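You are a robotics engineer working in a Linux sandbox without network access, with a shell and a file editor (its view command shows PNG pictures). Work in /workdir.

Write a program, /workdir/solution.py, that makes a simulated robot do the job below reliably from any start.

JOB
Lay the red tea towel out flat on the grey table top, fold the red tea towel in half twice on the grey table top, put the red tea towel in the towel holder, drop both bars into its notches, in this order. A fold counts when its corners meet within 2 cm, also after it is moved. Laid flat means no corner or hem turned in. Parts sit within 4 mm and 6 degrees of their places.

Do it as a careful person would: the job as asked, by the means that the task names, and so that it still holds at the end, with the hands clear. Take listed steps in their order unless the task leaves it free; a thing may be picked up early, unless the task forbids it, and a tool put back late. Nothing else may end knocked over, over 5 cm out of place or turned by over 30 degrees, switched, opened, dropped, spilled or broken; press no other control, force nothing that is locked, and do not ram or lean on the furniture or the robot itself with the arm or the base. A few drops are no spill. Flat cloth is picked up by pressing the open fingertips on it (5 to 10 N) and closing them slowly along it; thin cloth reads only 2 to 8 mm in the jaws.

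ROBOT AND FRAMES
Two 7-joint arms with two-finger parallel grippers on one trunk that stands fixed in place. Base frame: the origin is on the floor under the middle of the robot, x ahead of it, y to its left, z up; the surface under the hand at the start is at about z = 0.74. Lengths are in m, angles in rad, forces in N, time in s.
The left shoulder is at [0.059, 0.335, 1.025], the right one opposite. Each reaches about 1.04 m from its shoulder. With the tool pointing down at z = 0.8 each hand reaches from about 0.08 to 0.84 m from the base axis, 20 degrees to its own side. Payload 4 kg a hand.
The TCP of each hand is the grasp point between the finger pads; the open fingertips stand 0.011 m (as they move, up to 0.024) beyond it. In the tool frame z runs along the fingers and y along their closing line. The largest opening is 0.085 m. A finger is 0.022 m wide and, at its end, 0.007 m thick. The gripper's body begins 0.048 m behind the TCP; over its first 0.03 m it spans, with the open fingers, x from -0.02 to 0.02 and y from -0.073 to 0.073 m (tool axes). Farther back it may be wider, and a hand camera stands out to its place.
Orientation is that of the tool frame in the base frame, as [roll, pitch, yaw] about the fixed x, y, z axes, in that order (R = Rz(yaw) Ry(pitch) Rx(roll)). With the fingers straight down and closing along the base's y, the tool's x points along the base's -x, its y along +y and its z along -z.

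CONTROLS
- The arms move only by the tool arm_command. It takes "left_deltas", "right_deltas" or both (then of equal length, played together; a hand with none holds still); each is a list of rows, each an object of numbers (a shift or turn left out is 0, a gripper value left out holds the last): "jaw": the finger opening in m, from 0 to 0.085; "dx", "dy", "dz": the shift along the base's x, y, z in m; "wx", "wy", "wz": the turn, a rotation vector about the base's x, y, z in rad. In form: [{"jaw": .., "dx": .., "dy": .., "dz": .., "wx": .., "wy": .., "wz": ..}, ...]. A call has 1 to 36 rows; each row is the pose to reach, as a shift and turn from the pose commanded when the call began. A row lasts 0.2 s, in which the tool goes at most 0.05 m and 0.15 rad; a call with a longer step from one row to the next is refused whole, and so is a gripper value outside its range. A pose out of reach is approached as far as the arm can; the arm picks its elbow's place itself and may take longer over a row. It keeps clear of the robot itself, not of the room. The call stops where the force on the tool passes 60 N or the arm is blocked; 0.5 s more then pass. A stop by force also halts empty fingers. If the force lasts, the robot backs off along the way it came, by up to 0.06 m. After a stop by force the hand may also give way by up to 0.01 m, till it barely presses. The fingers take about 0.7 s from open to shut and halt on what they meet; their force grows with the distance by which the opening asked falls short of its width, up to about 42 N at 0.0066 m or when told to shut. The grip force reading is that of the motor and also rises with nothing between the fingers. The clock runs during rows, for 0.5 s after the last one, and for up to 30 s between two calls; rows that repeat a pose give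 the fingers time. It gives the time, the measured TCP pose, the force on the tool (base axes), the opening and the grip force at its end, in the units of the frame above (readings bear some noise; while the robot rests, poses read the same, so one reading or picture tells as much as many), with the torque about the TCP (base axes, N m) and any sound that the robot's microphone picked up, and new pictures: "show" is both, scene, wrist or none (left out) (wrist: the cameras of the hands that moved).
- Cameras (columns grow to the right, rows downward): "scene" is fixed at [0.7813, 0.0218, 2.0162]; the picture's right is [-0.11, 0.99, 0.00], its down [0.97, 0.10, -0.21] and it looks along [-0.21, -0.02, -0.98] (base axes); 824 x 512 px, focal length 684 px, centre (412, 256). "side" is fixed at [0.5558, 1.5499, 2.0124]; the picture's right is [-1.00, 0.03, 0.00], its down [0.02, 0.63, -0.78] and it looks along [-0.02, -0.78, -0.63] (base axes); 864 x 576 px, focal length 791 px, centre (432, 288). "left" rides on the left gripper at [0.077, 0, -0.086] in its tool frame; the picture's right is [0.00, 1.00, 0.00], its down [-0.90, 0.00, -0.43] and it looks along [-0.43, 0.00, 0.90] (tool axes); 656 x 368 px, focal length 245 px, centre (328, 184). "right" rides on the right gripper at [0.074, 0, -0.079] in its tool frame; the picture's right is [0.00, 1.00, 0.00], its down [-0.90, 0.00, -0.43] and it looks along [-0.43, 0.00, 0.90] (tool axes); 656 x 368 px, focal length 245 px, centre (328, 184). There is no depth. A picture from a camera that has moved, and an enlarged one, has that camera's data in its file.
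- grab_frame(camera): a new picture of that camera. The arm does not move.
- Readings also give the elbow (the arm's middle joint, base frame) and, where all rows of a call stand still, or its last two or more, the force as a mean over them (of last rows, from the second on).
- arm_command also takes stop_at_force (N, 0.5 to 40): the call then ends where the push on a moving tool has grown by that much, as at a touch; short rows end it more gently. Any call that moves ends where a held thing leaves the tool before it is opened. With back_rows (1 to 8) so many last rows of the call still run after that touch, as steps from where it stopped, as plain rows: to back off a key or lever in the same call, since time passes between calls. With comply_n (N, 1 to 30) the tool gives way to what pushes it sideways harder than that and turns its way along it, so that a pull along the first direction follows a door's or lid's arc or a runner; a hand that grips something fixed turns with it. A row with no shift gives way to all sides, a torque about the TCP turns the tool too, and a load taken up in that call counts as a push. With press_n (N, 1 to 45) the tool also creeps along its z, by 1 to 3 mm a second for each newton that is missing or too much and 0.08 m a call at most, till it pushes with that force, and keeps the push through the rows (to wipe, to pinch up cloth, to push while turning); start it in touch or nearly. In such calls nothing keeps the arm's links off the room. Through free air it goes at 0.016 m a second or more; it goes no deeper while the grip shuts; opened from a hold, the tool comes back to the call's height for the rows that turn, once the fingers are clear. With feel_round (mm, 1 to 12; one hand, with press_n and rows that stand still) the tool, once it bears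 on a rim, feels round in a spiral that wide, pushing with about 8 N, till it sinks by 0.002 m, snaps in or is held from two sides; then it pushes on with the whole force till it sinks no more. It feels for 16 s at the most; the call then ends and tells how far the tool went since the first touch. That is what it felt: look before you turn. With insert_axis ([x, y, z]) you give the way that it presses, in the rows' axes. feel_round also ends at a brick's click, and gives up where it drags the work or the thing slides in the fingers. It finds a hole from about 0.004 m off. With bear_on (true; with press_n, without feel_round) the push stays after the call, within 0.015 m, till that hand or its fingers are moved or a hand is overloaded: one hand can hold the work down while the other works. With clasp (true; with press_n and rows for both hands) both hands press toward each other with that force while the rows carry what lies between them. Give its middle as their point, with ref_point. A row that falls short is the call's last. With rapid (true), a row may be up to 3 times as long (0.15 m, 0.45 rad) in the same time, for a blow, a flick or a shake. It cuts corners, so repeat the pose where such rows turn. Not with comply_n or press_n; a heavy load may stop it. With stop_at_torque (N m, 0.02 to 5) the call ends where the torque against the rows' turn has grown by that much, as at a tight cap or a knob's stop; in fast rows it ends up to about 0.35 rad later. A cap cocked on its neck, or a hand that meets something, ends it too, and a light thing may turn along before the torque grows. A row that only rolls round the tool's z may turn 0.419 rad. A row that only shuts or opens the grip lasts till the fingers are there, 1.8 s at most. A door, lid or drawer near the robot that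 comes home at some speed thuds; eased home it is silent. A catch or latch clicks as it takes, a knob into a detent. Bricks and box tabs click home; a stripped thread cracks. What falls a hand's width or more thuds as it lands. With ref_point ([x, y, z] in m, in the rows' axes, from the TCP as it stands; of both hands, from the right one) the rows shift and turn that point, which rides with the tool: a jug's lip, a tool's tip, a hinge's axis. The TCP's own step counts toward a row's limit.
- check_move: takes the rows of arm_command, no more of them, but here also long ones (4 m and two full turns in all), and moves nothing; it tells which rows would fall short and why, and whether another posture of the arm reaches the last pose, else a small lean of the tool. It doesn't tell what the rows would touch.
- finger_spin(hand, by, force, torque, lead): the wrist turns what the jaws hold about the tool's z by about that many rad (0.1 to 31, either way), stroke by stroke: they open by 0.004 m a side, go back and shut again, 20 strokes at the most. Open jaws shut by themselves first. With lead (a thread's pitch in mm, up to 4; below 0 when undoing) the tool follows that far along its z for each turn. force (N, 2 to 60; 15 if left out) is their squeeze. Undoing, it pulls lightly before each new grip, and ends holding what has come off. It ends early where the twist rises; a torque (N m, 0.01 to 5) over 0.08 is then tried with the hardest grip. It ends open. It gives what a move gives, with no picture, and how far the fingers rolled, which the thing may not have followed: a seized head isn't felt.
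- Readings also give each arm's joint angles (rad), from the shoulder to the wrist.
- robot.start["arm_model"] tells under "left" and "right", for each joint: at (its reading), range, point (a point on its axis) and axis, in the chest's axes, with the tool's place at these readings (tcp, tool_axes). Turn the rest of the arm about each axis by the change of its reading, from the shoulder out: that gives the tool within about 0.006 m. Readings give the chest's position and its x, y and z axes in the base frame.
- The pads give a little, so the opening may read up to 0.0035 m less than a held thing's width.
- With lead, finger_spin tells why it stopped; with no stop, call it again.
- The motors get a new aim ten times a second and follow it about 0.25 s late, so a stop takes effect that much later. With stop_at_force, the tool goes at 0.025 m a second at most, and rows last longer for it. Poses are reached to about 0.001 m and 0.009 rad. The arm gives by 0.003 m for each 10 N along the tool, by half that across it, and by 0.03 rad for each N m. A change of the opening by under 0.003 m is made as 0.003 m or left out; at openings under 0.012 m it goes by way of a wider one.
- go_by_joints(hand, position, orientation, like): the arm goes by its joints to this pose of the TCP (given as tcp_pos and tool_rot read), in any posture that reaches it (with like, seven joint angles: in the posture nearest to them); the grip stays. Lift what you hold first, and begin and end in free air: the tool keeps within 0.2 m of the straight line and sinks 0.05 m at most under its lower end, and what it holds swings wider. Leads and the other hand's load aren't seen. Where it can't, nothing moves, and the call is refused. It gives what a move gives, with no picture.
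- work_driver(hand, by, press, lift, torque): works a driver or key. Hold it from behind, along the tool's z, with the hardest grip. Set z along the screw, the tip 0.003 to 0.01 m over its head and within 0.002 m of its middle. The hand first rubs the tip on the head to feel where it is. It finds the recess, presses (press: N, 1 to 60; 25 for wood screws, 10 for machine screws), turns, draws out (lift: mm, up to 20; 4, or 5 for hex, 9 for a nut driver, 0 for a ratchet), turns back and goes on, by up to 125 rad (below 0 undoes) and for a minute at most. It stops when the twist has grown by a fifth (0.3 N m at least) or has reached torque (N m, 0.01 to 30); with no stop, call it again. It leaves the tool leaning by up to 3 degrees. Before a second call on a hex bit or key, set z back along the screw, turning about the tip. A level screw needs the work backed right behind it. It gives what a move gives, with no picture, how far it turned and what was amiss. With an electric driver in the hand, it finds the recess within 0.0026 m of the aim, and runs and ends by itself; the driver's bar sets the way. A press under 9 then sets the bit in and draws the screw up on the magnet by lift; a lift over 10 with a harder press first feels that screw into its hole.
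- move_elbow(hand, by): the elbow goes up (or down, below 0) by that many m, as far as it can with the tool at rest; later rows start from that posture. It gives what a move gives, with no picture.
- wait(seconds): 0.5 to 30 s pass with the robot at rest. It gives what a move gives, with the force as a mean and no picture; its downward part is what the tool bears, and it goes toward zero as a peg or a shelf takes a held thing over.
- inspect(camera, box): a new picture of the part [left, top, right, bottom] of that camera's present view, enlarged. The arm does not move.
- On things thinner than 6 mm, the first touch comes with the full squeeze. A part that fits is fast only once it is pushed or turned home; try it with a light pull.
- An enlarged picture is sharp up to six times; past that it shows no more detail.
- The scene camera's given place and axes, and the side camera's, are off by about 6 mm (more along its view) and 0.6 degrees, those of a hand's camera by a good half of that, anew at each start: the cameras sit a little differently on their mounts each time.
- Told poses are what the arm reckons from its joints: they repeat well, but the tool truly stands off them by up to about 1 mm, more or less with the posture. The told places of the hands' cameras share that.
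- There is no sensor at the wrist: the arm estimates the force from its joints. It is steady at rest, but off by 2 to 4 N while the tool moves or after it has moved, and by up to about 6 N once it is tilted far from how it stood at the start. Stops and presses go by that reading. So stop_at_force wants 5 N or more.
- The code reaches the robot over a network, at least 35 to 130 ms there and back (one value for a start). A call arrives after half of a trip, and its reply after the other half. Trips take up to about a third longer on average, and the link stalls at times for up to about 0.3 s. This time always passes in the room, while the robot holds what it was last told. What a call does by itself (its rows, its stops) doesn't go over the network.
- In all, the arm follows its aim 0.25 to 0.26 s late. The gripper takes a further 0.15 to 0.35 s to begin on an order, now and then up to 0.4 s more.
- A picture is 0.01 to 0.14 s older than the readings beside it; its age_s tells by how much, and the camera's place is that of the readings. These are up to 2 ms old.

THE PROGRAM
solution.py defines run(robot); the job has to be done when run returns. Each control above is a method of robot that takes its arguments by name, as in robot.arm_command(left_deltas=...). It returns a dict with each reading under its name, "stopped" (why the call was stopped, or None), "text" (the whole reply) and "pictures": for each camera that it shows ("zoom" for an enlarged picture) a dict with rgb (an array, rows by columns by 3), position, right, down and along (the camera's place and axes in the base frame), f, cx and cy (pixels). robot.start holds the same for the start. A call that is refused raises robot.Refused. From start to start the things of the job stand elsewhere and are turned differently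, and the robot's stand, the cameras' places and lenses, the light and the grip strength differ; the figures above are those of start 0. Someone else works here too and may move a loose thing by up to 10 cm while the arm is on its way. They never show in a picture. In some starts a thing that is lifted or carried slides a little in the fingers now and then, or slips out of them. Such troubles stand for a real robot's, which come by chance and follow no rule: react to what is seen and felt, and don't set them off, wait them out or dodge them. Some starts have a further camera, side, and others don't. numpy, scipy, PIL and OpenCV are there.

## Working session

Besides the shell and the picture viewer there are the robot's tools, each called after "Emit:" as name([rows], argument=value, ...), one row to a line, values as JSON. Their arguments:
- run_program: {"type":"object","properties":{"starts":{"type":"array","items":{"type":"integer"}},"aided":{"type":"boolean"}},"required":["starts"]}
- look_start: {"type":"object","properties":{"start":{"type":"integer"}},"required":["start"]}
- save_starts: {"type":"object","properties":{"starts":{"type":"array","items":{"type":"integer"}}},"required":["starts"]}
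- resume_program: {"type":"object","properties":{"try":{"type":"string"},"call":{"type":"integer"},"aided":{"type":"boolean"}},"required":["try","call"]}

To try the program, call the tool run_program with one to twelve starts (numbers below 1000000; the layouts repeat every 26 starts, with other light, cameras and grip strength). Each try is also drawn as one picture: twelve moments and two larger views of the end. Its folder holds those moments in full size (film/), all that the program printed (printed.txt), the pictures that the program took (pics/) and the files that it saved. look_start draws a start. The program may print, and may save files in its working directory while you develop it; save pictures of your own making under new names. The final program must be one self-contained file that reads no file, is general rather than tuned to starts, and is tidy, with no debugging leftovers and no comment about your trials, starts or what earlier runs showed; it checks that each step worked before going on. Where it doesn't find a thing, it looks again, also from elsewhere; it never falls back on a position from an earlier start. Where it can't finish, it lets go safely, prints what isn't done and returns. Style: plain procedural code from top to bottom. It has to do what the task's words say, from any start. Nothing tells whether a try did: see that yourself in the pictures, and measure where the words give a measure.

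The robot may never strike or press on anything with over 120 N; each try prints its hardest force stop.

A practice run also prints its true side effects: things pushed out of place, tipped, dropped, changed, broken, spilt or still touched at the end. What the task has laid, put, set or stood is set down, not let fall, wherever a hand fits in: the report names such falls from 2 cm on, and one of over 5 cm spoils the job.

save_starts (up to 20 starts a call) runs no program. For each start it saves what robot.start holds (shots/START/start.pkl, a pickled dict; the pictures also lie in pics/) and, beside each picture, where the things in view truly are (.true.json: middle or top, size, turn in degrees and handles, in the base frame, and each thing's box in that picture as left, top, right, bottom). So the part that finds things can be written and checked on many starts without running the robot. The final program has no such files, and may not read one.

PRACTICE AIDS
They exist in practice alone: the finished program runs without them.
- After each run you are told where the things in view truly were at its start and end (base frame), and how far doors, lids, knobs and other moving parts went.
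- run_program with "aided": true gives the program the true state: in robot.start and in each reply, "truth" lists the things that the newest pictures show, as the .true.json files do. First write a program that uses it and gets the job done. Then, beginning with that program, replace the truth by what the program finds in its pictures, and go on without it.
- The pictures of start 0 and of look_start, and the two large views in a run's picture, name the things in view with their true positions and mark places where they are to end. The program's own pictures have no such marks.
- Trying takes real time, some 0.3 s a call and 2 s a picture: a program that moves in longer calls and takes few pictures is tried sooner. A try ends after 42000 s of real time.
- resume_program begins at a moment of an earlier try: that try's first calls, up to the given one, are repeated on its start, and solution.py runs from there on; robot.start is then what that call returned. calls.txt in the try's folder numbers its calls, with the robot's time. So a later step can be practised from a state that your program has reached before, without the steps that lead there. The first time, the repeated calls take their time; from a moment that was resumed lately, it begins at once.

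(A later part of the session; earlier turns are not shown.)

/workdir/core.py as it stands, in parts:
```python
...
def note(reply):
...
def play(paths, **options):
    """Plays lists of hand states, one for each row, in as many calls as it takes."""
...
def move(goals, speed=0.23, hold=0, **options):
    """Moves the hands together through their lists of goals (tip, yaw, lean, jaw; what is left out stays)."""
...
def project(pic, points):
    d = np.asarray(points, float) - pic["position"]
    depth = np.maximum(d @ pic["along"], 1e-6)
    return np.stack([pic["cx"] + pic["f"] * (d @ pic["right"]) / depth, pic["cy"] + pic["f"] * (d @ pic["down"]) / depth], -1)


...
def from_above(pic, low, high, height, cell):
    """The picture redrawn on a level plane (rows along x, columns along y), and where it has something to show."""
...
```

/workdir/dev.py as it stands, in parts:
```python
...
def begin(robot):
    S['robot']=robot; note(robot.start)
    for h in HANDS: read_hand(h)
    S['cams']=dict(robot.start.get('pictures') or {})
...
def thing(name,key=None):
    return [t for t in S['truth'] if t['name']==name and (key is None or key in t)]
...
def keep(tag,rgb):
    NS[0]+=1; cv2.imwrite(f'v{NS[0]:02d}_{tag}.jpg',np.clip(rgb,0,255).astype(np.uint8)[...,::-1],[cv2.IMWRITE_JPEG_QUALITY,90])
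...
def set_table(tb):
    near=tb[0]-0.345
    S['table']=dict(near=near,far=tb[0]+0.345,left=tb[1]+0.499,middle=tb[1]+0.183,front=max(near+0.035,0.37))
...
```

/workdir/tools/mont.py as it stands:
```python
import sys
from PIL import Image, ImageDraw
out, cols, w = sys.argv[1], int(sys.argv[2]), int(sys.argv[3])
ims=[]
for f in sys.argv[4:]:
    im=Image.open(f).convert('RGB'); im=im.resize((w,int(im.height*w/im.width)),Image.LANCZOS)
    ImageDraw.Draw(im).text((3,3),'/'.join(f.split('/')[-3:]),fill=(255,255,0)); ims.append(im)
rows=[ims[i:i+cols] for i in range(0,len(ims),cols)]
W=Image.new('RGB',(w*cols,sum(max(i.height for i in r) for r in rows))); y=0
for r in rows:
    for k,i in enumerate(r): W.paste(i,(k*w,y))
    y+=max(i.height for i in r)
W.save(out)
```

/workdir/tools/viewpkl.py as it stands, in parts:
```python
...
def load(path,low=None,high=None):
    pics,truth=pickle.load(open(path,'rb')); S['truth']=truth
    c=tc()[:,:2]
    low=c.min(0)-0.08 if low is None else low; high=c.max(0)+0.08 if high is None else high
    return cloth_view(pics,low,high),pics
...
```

```bash
cd /workdir; for s in 0 3 4 7 9 18; do echo == $s; grep -E "span|again|hem|twist|off|tight" runs/021_start$s/log.txt | cut -c1-200; tail -1 runs/021_start$s/log.txt; done
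```

```text
== 0
hems [] area 0.0353
diagonal span 0.5919
twist (-0.24793613657507702-1.2131864945421131j)
   off left 0.0212 stopped in row 10 (left hand): the force on the tool changed by as much as was asked; the commanded pose now lies on the row's line, as far along as the tool got []
   off right 0.0217 stopped in row 10 (left hand): the force on the tool changed by as much as was asked; the commanded pose now lies on the row's line, as far along as the tool got []
hem span 0.4501
hems [([0.42, 0.488], [0.376, -0.006])] area 0.1673
hems [([0.73, 0.453], [0.718, -0.039]), ([0.379, 0.462], [0.379, -0.038])] area 0.1734
hems [([0.73, 0.453], [0.718, -0.039]), ([0.379, 0.462], [0.379, -0.038])] area 0.1734
== 3
hems [] area 0.0303
   off left 0.0667 stopped in row 9 (right hand): the force on the tool changed by as much as was asked; the commanded pose now lies on the row's line, as far along as the tool got []
   off right 0.0669 stopped in row 9 (right hand): the force on the tool changed by as much as was asked; the commanded pose now lies on the row's line, as far along as the tool got []
diagonal span 0.4595
diagonal span 0.5918
twist (-0.6319362482433108+1.6871965793389552j)
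   off left 0.0207 stopped in row 10 (left hand): the force on the tool changed by as much as was asked; the commanded pose now lies on the row's line, as far along as the tool got []
   off right 0.0207 stopped in row 10 (left hand): the force on the tool changed by as much as was asked; the commanded pose now lies on the row's line, as far along as the tool got []
hem span 0.4517
hems [([0.413, 0.002], [0.405, -0.493])] area 0.1551
       [[0.681, -0.488, 0.748], [0.373, -0.471, 0.75], [0.382, 0.015, 0.741], [0.702, -0.022, 0.759]] 0.91 0.759 
== 4
hems [] area 0.0369
diagonal span 0.5913
twist (-4.622366276108644-3.746079998994744j)
   off left 0.0222 stopped in row 10 (left hand): the force on the tool changed by as much as was asked; the commanded pose now lies on the row's line, as far along as the tool got []
   off right 0.0214 stopped in row 10 (left hand): the force on the tool changed by as much as was asked; the commanded pose now lies on the row's line, as far along as the tool got []
hem span 0.4494
hems [([0.702, 0.037], [0.722, -0.451]), ([0.383, 0.026], [0.41, -0.479])] area 0.159
hems [([0.748, 0.059], [0.726, -0.444]), ([0.392, 0.077], [0.375, -0.43])] area 0.1813
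hems [([0.748, 0.059], [0.726, -0.444]), ([0.392, 0.077], [0.375, -0.43])] area 0.1813
== 7
hems [] area 0.0358
   off left 0.0114 stopped in row 21 (left hand): the force on the tool changed by as much as was asked; the commanded pose now lies on the row's line, as far along as the tool got []
   off right 0.0115 stopped in row 21 (left hand): the force on the tool changed by as much as was asked; the commanded pose now lies on the row's line, as far along as the tool got []
diagonal span 0.5701
twist (-1.5856904710656712-2.915511533472302j)
   off left 0.0295 stopped in row 9 (right hand): the force on the tool changed by as much as was asked; the commanded pose now lies on the row's line, as far along as the tool got []
   off right 0.0293 stopped in row 9 (right hand): the force on the tool changed by as much as was asked; the commanded pose now lies on the row's line, as far along as the tool got []
hem span 0.4343
hems [([0.41, 0.294], [0.354, -0.203])] area 0.1701
hems [([0.364, 0.261], [0.364, -0.24])] area 0.165
hems [([0.364, 0.261], [0.364, -0.24])] area 0.165
== 9
hems [] area 0.0315
   off right 0.0089 None []
   off left 0.0155 stopped in row 19 (right hand): the force on the tool changed by as much as was asked; the commanded pose now lies on the row's line, as far along as the tool got []
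   off right 0.0158 stopped in row 19 (right hand): the force on the tool changed by as much as was asked; the commanded pose now lies on the row's line, as far along as the tool got []
diagonal span 0.5618
twist (-1.6496643528796016-2.665165509486539j)
   off left 0.0213 stopped in row 10 (left hand): the force on the tool changed by as much as was asked; the commanded pose now lies on the row's line, as far along as the tool got []
   off right 0.0208 stopped in row 10 (left hand): the force on the tool changed by as much as was asked; the commanded pose now lies on the row's line, as far along as the tool got []
hem span 0.4509
hems [([0.761, 0.106], [0.764, -0.373]), ([0.473, 0.134], [0.441, -0.369])] area 0.1526
hems [([0.754, 0.107], [0.78, -0.388]), ([0.399, 0.094], [0.417, -0.405])] area 0.1792
hems [([0.754, 0.107], [0.78, -0.388]), ([0.399, 0.094], [0.417, -0.405])] area 0.1792
== 18
hems [] area 0.0358
diagonal span 0.5923
twist (-4.498198981014184-1.8213793898204935j)
   off left 0.0292 stopped in row 8 (right hand): the force on the tool changed by as much as was asked; the commanded pose now lies on the row's line, as far along as the tool got []
   off right 0.0295 stopped in row 8 (right hand): the force on the tool changed by as much as was asked; the commanded pose now lies on the row's line, as far along as the tool got []
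hem span 0.4344
hems [] area 0.1732
   off left 0.0082 None []
diagonal span 0.5913
twist (-3.9381155463865127+2.5491051382801633j)
   off left 0.0314 stopped in row 7 (left hand): the force on the tool changed by as much as was asked; the commanded pose now lies on the row's line, as far along as the tool got []
   off right 0.031 stopped in row 7 (left hand): the force on the tool changed by as much as was asked; the commanded pose now lies on the row's line, as far along as the tool got []
hem span 0.4307
       [[0.811, -0.015, 0.742], [0.468, 0.002, 0.741], [0.515, 0.483, 0.754], [0.762, 0.421, 0.744]] 0.91 0.769 
```

```bash
cd /workdir; ls runs/021_start0 runs/021_start18; python3 tools/mont.py /tmp/m.jpg 6 330 $(for s in 0 3 4 7 9 18; do d=runs/021_start$s; ls $d/v*_strip.jpg | tail -1; ls $d/v*_twist.jpg | head -1;  ls $d/v*_peak.jpg | head -1; ls $d/v*_survey.jpg | sed -n '2p;3p'; ls $d/v*_over.jpg | head -1; done)
```

```text
runs/021_start0:
calls.txt
film
film.png
log.txt
pics
printed.txt
solution.py
v01_survey.jpg
v01_survey.pkl
v02_closel.jpg
v02_closel.pkl
v03_over.jpg
v04_strip.jpg
v04_strip.pkl
v05_closer.jpg
v05_closer.pkl
v06_twist.jpg
v06_twist.pkl
v07_peak.jpg
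v07_peak.pkl
v08_closer.jpg
v08_closer.pkl
v09_survey.jpg
v09_survey.pkl
v10_closel.jpg
v10_closel.pkl
v11_closer.jpg
v11_closer.pkl
v12_survey.jpg
v12_survey.pkl

runs/021_start18:
calls.txt
film
film.png
log.txt
pics
printed.txt
solution.py
v01_survey.jpg
v01_survey.pkl
v02_closel.jpg
v02_closel.pkl
v03_over.jpg
v04_strip.jpg
v04_strip.pkl
v05_closer.jpg
v05_closer.pkl
v06_twist.jpg
v06_twist.pkl
v07_peak.jpg
v07_peak.pkl
v08_closer.jpg
v08_closer.pkl
v09_survey.jpg
v09_survey.pkl
v10_closel.jpg
v10_closel.pkl
v11_over.jpg
v12_strip.jpg
v12_strip.pkl
v13_closer.jpg
v13_closer.pkl
v14_twist.jpg
v14_twist.pkl
v15_peak.jpg
v15_peak.pkl
v16_closel.jpg
v16_closel.pkl
v17_survey.jpg
v17_survey.pkl
```

View /tmp/m.jpg

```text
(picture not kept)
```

```bash
cd /workdir; cat > solution.py <<'E'
for f in ('core','cloth','fold','dev'): exec(open(f'/workdir/{f}.py').read())
def run(robot):
    begin(robot); tb=thing('grey table top')[0]['top'][:2]; set_table(tb)
    hx,hy=tb[0]-0.06,tb[1]-0.3
    out=[]
    def shot(tag,tip,yaw,lean=(0,0)):
        r=move({'right':{'tip':tip,'yaw':yaw,'lean':lean,'jaw':0.085}},show='wrist'); p=r['pictures']['right']
        z=note(robot.inspect(camera='right',box=[164,40,492,224]))['pictures']['zoom']
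        keep(tag,p['rgb']); keep(tag+'z',z['rgb']); out.append((tag,p,z,S['truth'],S['now']['right_tcp_pos'],S['now']['right_tool_rot']))
    shot('top',at([hx,hy],0.25),math.pi/2)
    shot('top',at([hx-0.1,hy],0.2),math.pi)
    shot('nearfork',at([hx-0.12,hy+0.08],0.085),math.pi)
    shot('nearfork',at([hx-0.07,hy+0.08],0.1),math.pi,(-0.5,0))
    shot('side',at([hx-0.126,hy+0.05],0.09),1.5*math.pi)
    shot('side',at([hx-0.126,hy+0.1],0.09),1.5*math.pi,(0,-0.5))
    shot('bars',at([hx-0.2,hy+0.07],0.06),1.5*math.pi)
    pickle.dump(out,open('shots.pkl','wb')); log([t for t in S['truth'] if 'towel h' in t['name'] or 'bar' in t['name']])
E
```

```text
(no output)
```

Emit:
run_program(starts=[18], aided=true)

```text
start 18: the program ran to its end; ended at 21 s after 14 calls; force stops 0; side effects: none; picture: runs/022_start18/film.png
truly, at the start (base frame, m): red tea towel middle [0.668, 0.224, 0.764], its own corners [[0.637, 0.311, 0.741], [0.563, 0.198, 0.741], [0.614, 0.089, 0.749], [0.753, 0.318, 0.746]], 20% lying open; grey table top top [0.778, 0.026, 0.74], turned -90.0 degrees; towel holder top [0.718, -0.274, 0.748], turned -90.0 degrees; dark wooden bar middle [0.472, -0.304, 0.751], turned 178.0 degrees; dark wooden bar middle [0.541, -0.281, 0.751], turned -172.0 degrees
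truly, at the end (base frame, m): red tea towel middle [0.668, 0.224, 0.764], its own corners [[0.637, 0.311, 0.741], [0.563, 0.198, 0.741], [0.614, 0.089, 0.749], [0.753, 0.318, 0.746]], 20% lying open; grey table top top [0.778, 0.026, 0.74], turned -90.0 degrees; towel holder top [0.718, -0.274, 0.748], turned -90.0 degrees; dark wooden bar middle [0.472, -0.304, 0.751], turned 178.0 degrees; dark wooden bar middle [0.541, -0.281, 0.751], turned -172.0 degrees; towel holder middle [0.718, -0.274, 0.77], turned -90.0 degrees
```

```bash
cd /workdir; cat runs/022_start18/log.txt; python3 tools/mont.py /tmp/m.jpg 3 656 runs/022_start18/v0[135]*.jpg runs/022_start18/v0[68]*.jpg runs/022_start18/v1[0234]*.jpg
```

```text
[{'name': 'towel holder', 'top': [0.718, -0.274, 0.748], 'size': [0.316, 0.236], 'yaw': -90.0}, {'name': 'dark wooden bar', 'centre': [0.472, -0.304, 0.751], 'size': [0.026, 0.28, 0.022], 'yaw': 178.0, 'tilt': 0, 'foot_top_z': [0.74, 0.762]}, {'name': 'dark wooden bar', 'centre': [0.541, -0.281, 0.751], 'size': [0.026, 0.28, 0.022], 'yaw': -172.0, 'tilt': 0, 'foot_top_z': [0.74, 0.762]}, {'name': 'towel holder', 'centre': [0.718, -0.274, 0.77], 'size': [0.332, 0.252, 0.06], 'yaw': -90.0, 'tilt': 0, 'foot_top_z': [0.74, 0.8]}]
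```

View /tmp/m.jpg

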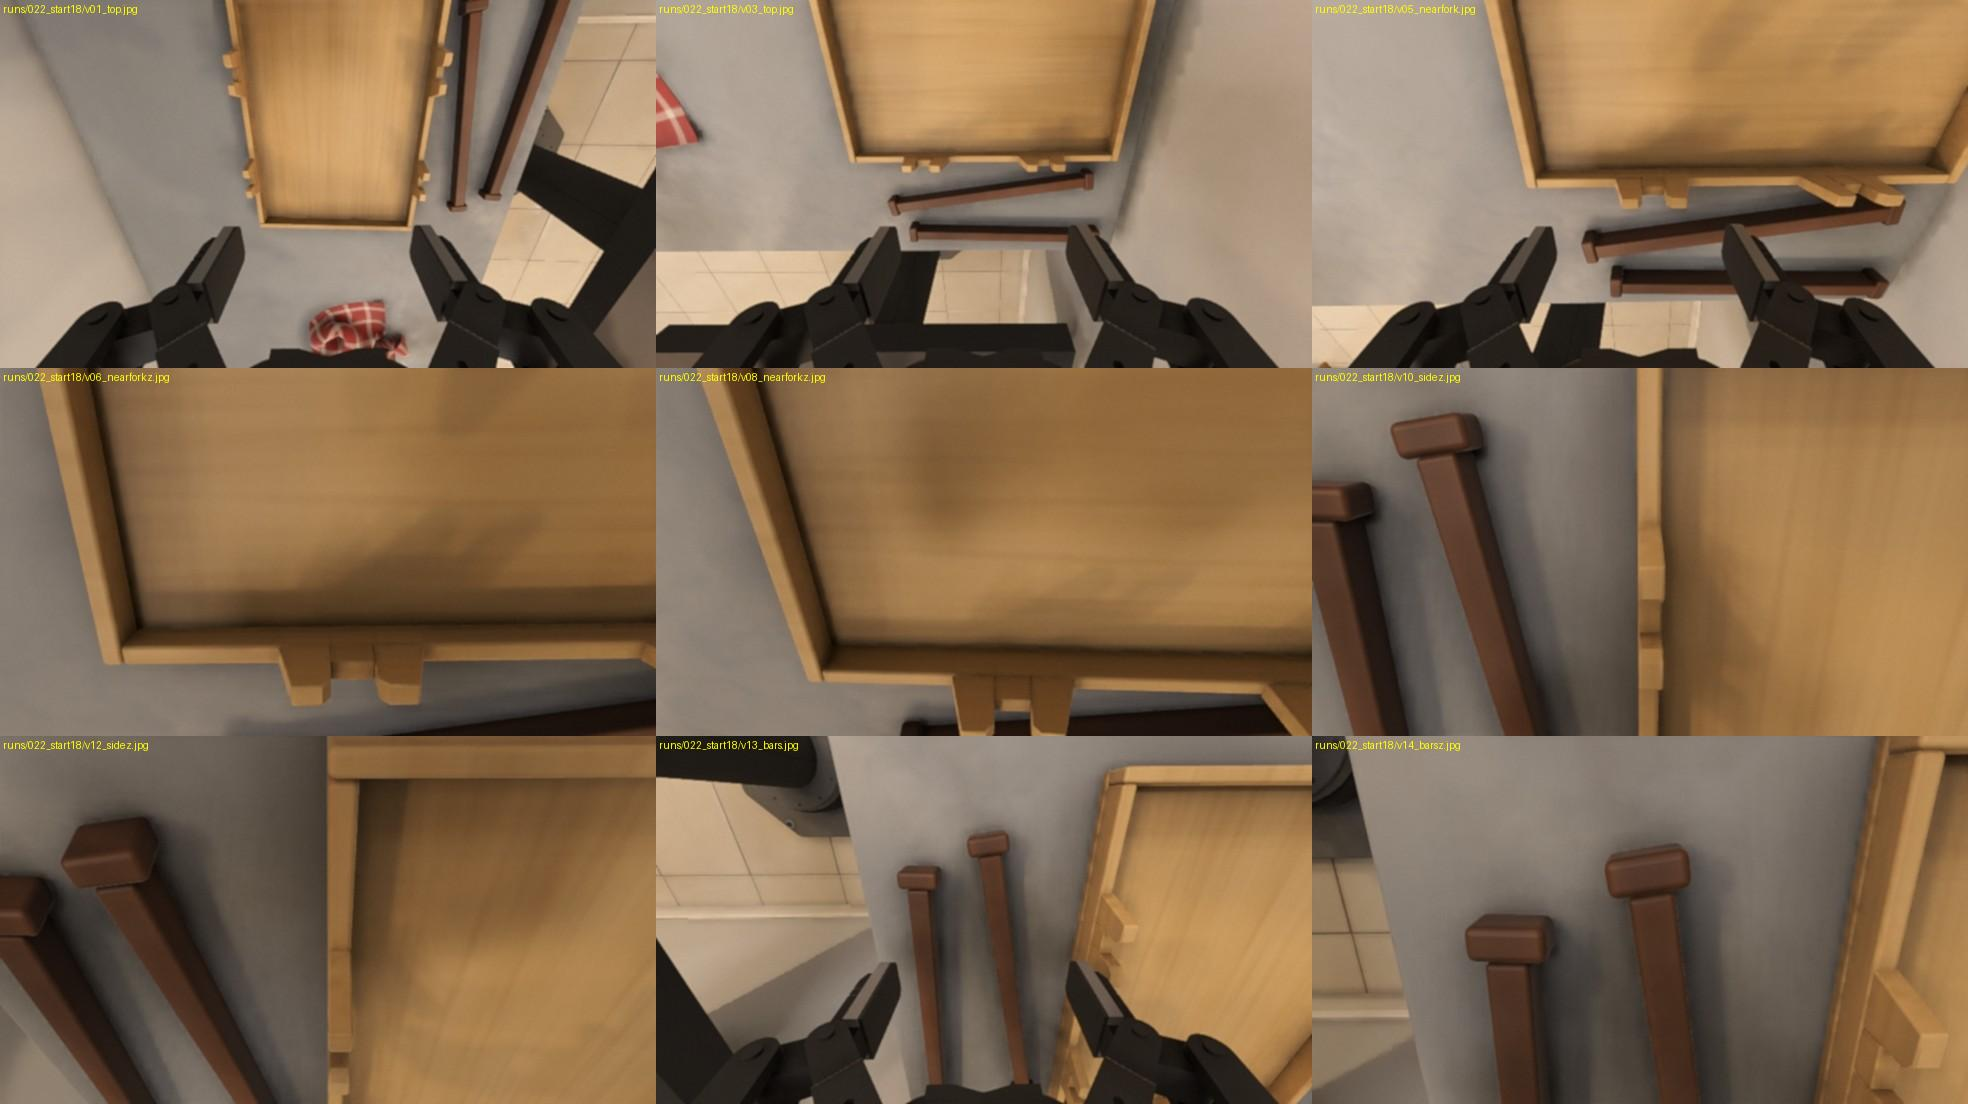

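```bash
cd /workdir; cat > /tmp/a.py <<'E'
exec(open('/workdir/core.py').read())
import pickle
out=pickle.load(open('/workdir/runs/022_start18/shots.pkl','rb'))
def plane(pic,o,u,v,nu,nv,cell):
    a,b=np.meshgrid(np.arange(nu)*cell,np.arange(nv)*cell)
    pts=np.array(o)+a[...,None]*np.array(u)+b[...,None]*np.array(v)
    px=(project(pic,pts)-0.5).astype(np.float32)
    im=cv2.remap(np.ascontiguousarray(pic['rgb']),px[...,0],px[...,1],cv2.INTER_CUBIC)
    im=np.clip(im*1.5,0,255).astype(np.uint8)
    k=int(round(0.01/cell))
    im[::k,::4]=(0,255,255); im[::4,::k]=(0,255,255)
    return im
for t,p,z,*_ in out: print(t,{k:np.round(z[k],3) for k in ('position','along','f','cx','cy')},np.round(p['along'],3),p['f'])
ims=[plane(out[3][1],(0.600,-0.10,0.82),(0,-1,0),(0,0,-1),1400,320,0.00025),
     plane(out[2][2],(0.600,-0.10,0.82),(0,-1,0),(0,0,-1),1400,320,0.00025),
     plane(out[1][1],(0.56,-0.10,0.80),(0,-1,0),(1,0,0),1400,240,0.00025),
     plane(out[6][2],(0.44,-0.10,0.762),(0,-1,0),(1,0,0),1400,520,0.00025)]
cv2.imwrite('/tmp/m.jpg',np.vstack(ims)[...,::-1],[1,95])
E
python3 /tmp/a.py
```

```text
top {'position': array([ 0.712, -0.351,  1.098]), 'along': array([ 0.049,  0.436, -0.899]), 'f': np.float64(490.4), 'cx': np.float64(328.0), 'cy': np.float64(288.0)} [ 0.049  0.436 -0.899] 245.2
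top {'position': array([ 0.695, -0.275,  1.049]), 'along': array([-0.429,  0.005, -0.904]), 'f': np.float64(490.4), 'cx': np.float64(328.0), 'cy': np.float64(288.0)} [-0.429  0.004 -0.903] 245.2
nearfork {'position': array([ 0.675, -0.194,  0.934]), 'along': array([-0.432, -0.003, -0.902]), 'f': np.float64(490.4), 'cx': np.float64(328.0), 'cy': np.float64(288.0)} [-0.431 -0.003 -0.902] 245.2
nearfork {'position': array([ 0.755, -0.199,  0.92 ]), 'along': array([-0.683,  0.038, -0.73 ]), 'f': np.float64(490.4), 'cx': np.float64(328.0), 'cy': np.float64(288.0)} [-0.682  0.037 -0.73 ] 245.2
side {'position': array([ 0.592, -0.147,  0.938]), 'along': array([ 0.002, -0.43 , -0.903]), 'f': np.float64(490.4), 'cx': np.float64(328.0), 'cy': np.float64(288.0)} [ 0.002 -0.43  -0.903] 245.2
side {'position': array([ 0.592, -0.055,  0.888]), 'along': array([ 0.003, -0.813, -0.582]), 'f': np.float64(490.4), 'cx': np.float64(328.0), 'cy': np.float64(288.0)} [ 0.002 -0.813 -0.582] 245.2
bars {'position': array([ 0.519, -0.127,  0.909]), 'along': array([ 0.002, -0.433, -0.901]), 'f': np.float64(490.4), 'cx': np.float64(328.0), 'cy': np.float64(288.0)} [ 0.002 -0.433 -0.901] 245.2
```

View /tmp/m.jpg

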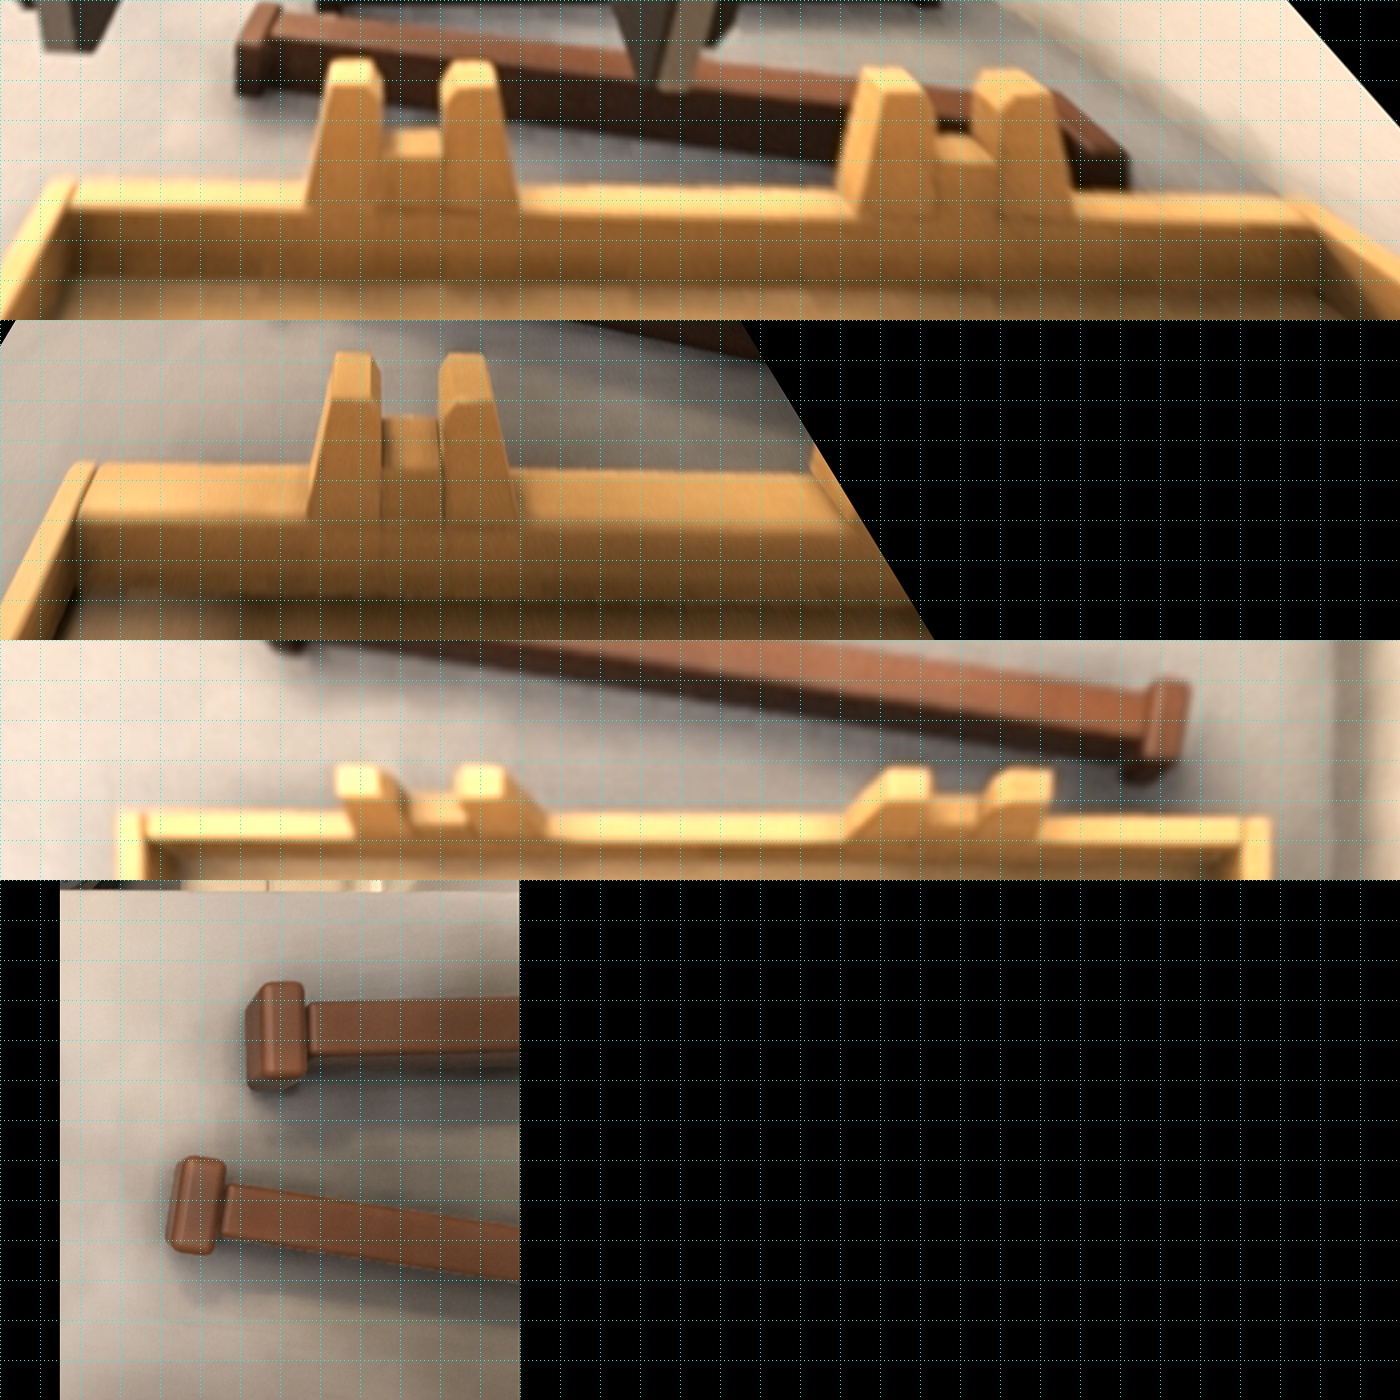

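```bash
cd /workdir
cat > /tmp/a.py <<'E'
exec(open('/workdir/core.py').read())
import pickle,json,glob
ims=[]
for s in range(20):
    d=pickle.load(open(f'/workdir/shots/{s}/start.pkl','rb'))
    tr=json.load(open(glob.glob(f'/workdir/shots/{s}/pics/*scene.true.json')[0]))
    tr=tr if isinstance(tr,list) else tr.get('things',tr)
    g=lambda n:[t for t in tr if t['name']==n]
    tb=g('grey table top')[0]['top']
    print(s,tb,[(round(b['centre'][0]-tb[0]+0.06,3),round(b['centre'][1]-tb[1]+0.3,3),b['yaw']) for b in g('dark wooden bar')],np.round(np.array(g('red tea towel')[0]['centre'])-tb,2))
    rgb,sh=from_above(d['pictures']['scene'],(0.1,tb[1]-0.7),(1.2,tb[1]+0.8),0,0.004)
    ims.append(rgb*sh[...,None])
ims=[i[:275,:375] for i in ims]
cv2.imwrite('/tmp/m.jpg',np.vstack([np.hstack(ims[i:i+5]) for i in range(0,20,5)])[...,::-1],[1,92])
E
python3 /tmp/a.py
```

```text
0 [0.578, 0.026, 0.74] [(-0.234, 0.011, -5.0), (-0.177, -0.0, -180.0)] [-0.15  0.11  0.02]
1 [0.678, -0.424, 0.74] [(-0.232, -0.016, -4.0), (-0.162, -0.018, -179.0)] [-0.12  0.08  0.03]
2 [0.678, -0.374, 0.74] [(-0.237, 0.03, -178.0), (-0.165, 0.049, 178.0)] [-0.11  0.11  0.03]
3 [0.678, -0.424, 0.74] [(-0.251, 0.027, 178.0), (-0.164, -0.023, -176.0)] [-0.06  0.1   0.03]
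4 [0.578, -0.374, 0.74] [(-0.244, 0.033, -178.0), (-0.184, 0.041, 176.0)] [-0.06  0.18  0.03]
5 [0.678, 0.026, 0.74] [(-0.224, 0.032, 178.0), (-0.173, -0.005, 179.0)] [-0.16  0.2   0.03]
6 [0.778, 0.026, 0.74] [(-0.223, 0.01, -179.0), (-0.164, 0.022, -178.0)] [-0.14  0.22  0.03]
7 [0.578, -0.174, 0.74] [(-0.247, -0.018, -179.0), (-0.191, 0.07, -176.0)] [-0.13  0.17  0.03]
8 [0.578, -0.174, 0.74] [(-0.254, 0.029, 178.0), (-0.186, 0.025, 173.0)] [-0.13  0.13  0.03]
9 [0.728, -0.324, 0.74] [(-0.242, 0.002, -179.0), (-0.174, 0.001, -176.0)] [-0.13  0.14  0.02]
10 [0.728, -0.024, 0.74] [(-0.251, -0.004, -2.0), (-0.183, -0.015, 178.0)] [-0.06  0.12  0.02]
11 [0.678, -0.324, 0.74] [(-0.242, 0.022, 172.0), (-0.164, -0.016, -178.0)] [-0.11  0.22  0.03]
12 [0.678, 0.026, 0.74] [(-0.238, 0.036, -8.0), (-0.172, -0.017, 179.0)] [-0.11  0.12  0.03]
13 [0.628, -0.024, 0.74] [(-0.234, 0.087, 6.0), (-0.165, 0.005, -180.0)] [-0.15  0.15  0.03]
14 [0.728, -0.024, 0.74] [(-0.25, -0.005, 176.0), (-0.167, -0.004, -176.0)] [-0.13  0.11  0.03]
15 [0.678, -0.074, 0.74] [(-0.239, 0.057, -173.0), (-0.162, -0.02, -177.0)] [-0.12  0.18  0.02]
16 [0.678, 0.026, 0.74] [(-0.247, 0.004, 1.0), (-0.182, -0.008, -179.0)] [-0.07  0.16  0.03]
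17 [0.578, -0.274, 0.74] [(-0.252, 0.079, -179.0), (-0.198, -0.037, 176.0)] [-0.14  0.12  0.03]
18 [0.778, 0.026, 0.74] [(-0.246, -0.03, 178.0), (-0.177, -0.007, -172.0)] [-0.11  0.2   0.02]
19 [0.678, 0.026, 0.74] [(-0.232, -0.009, 180.0), (-0.17, -0.001, -178.0)] [-0.14  0.2   0.03][ WARN:0@0.731] global loadsave.cpp:1063 imwrite_ Unsupported depth image for selected encoder is fallbacked to CV_8U.
```

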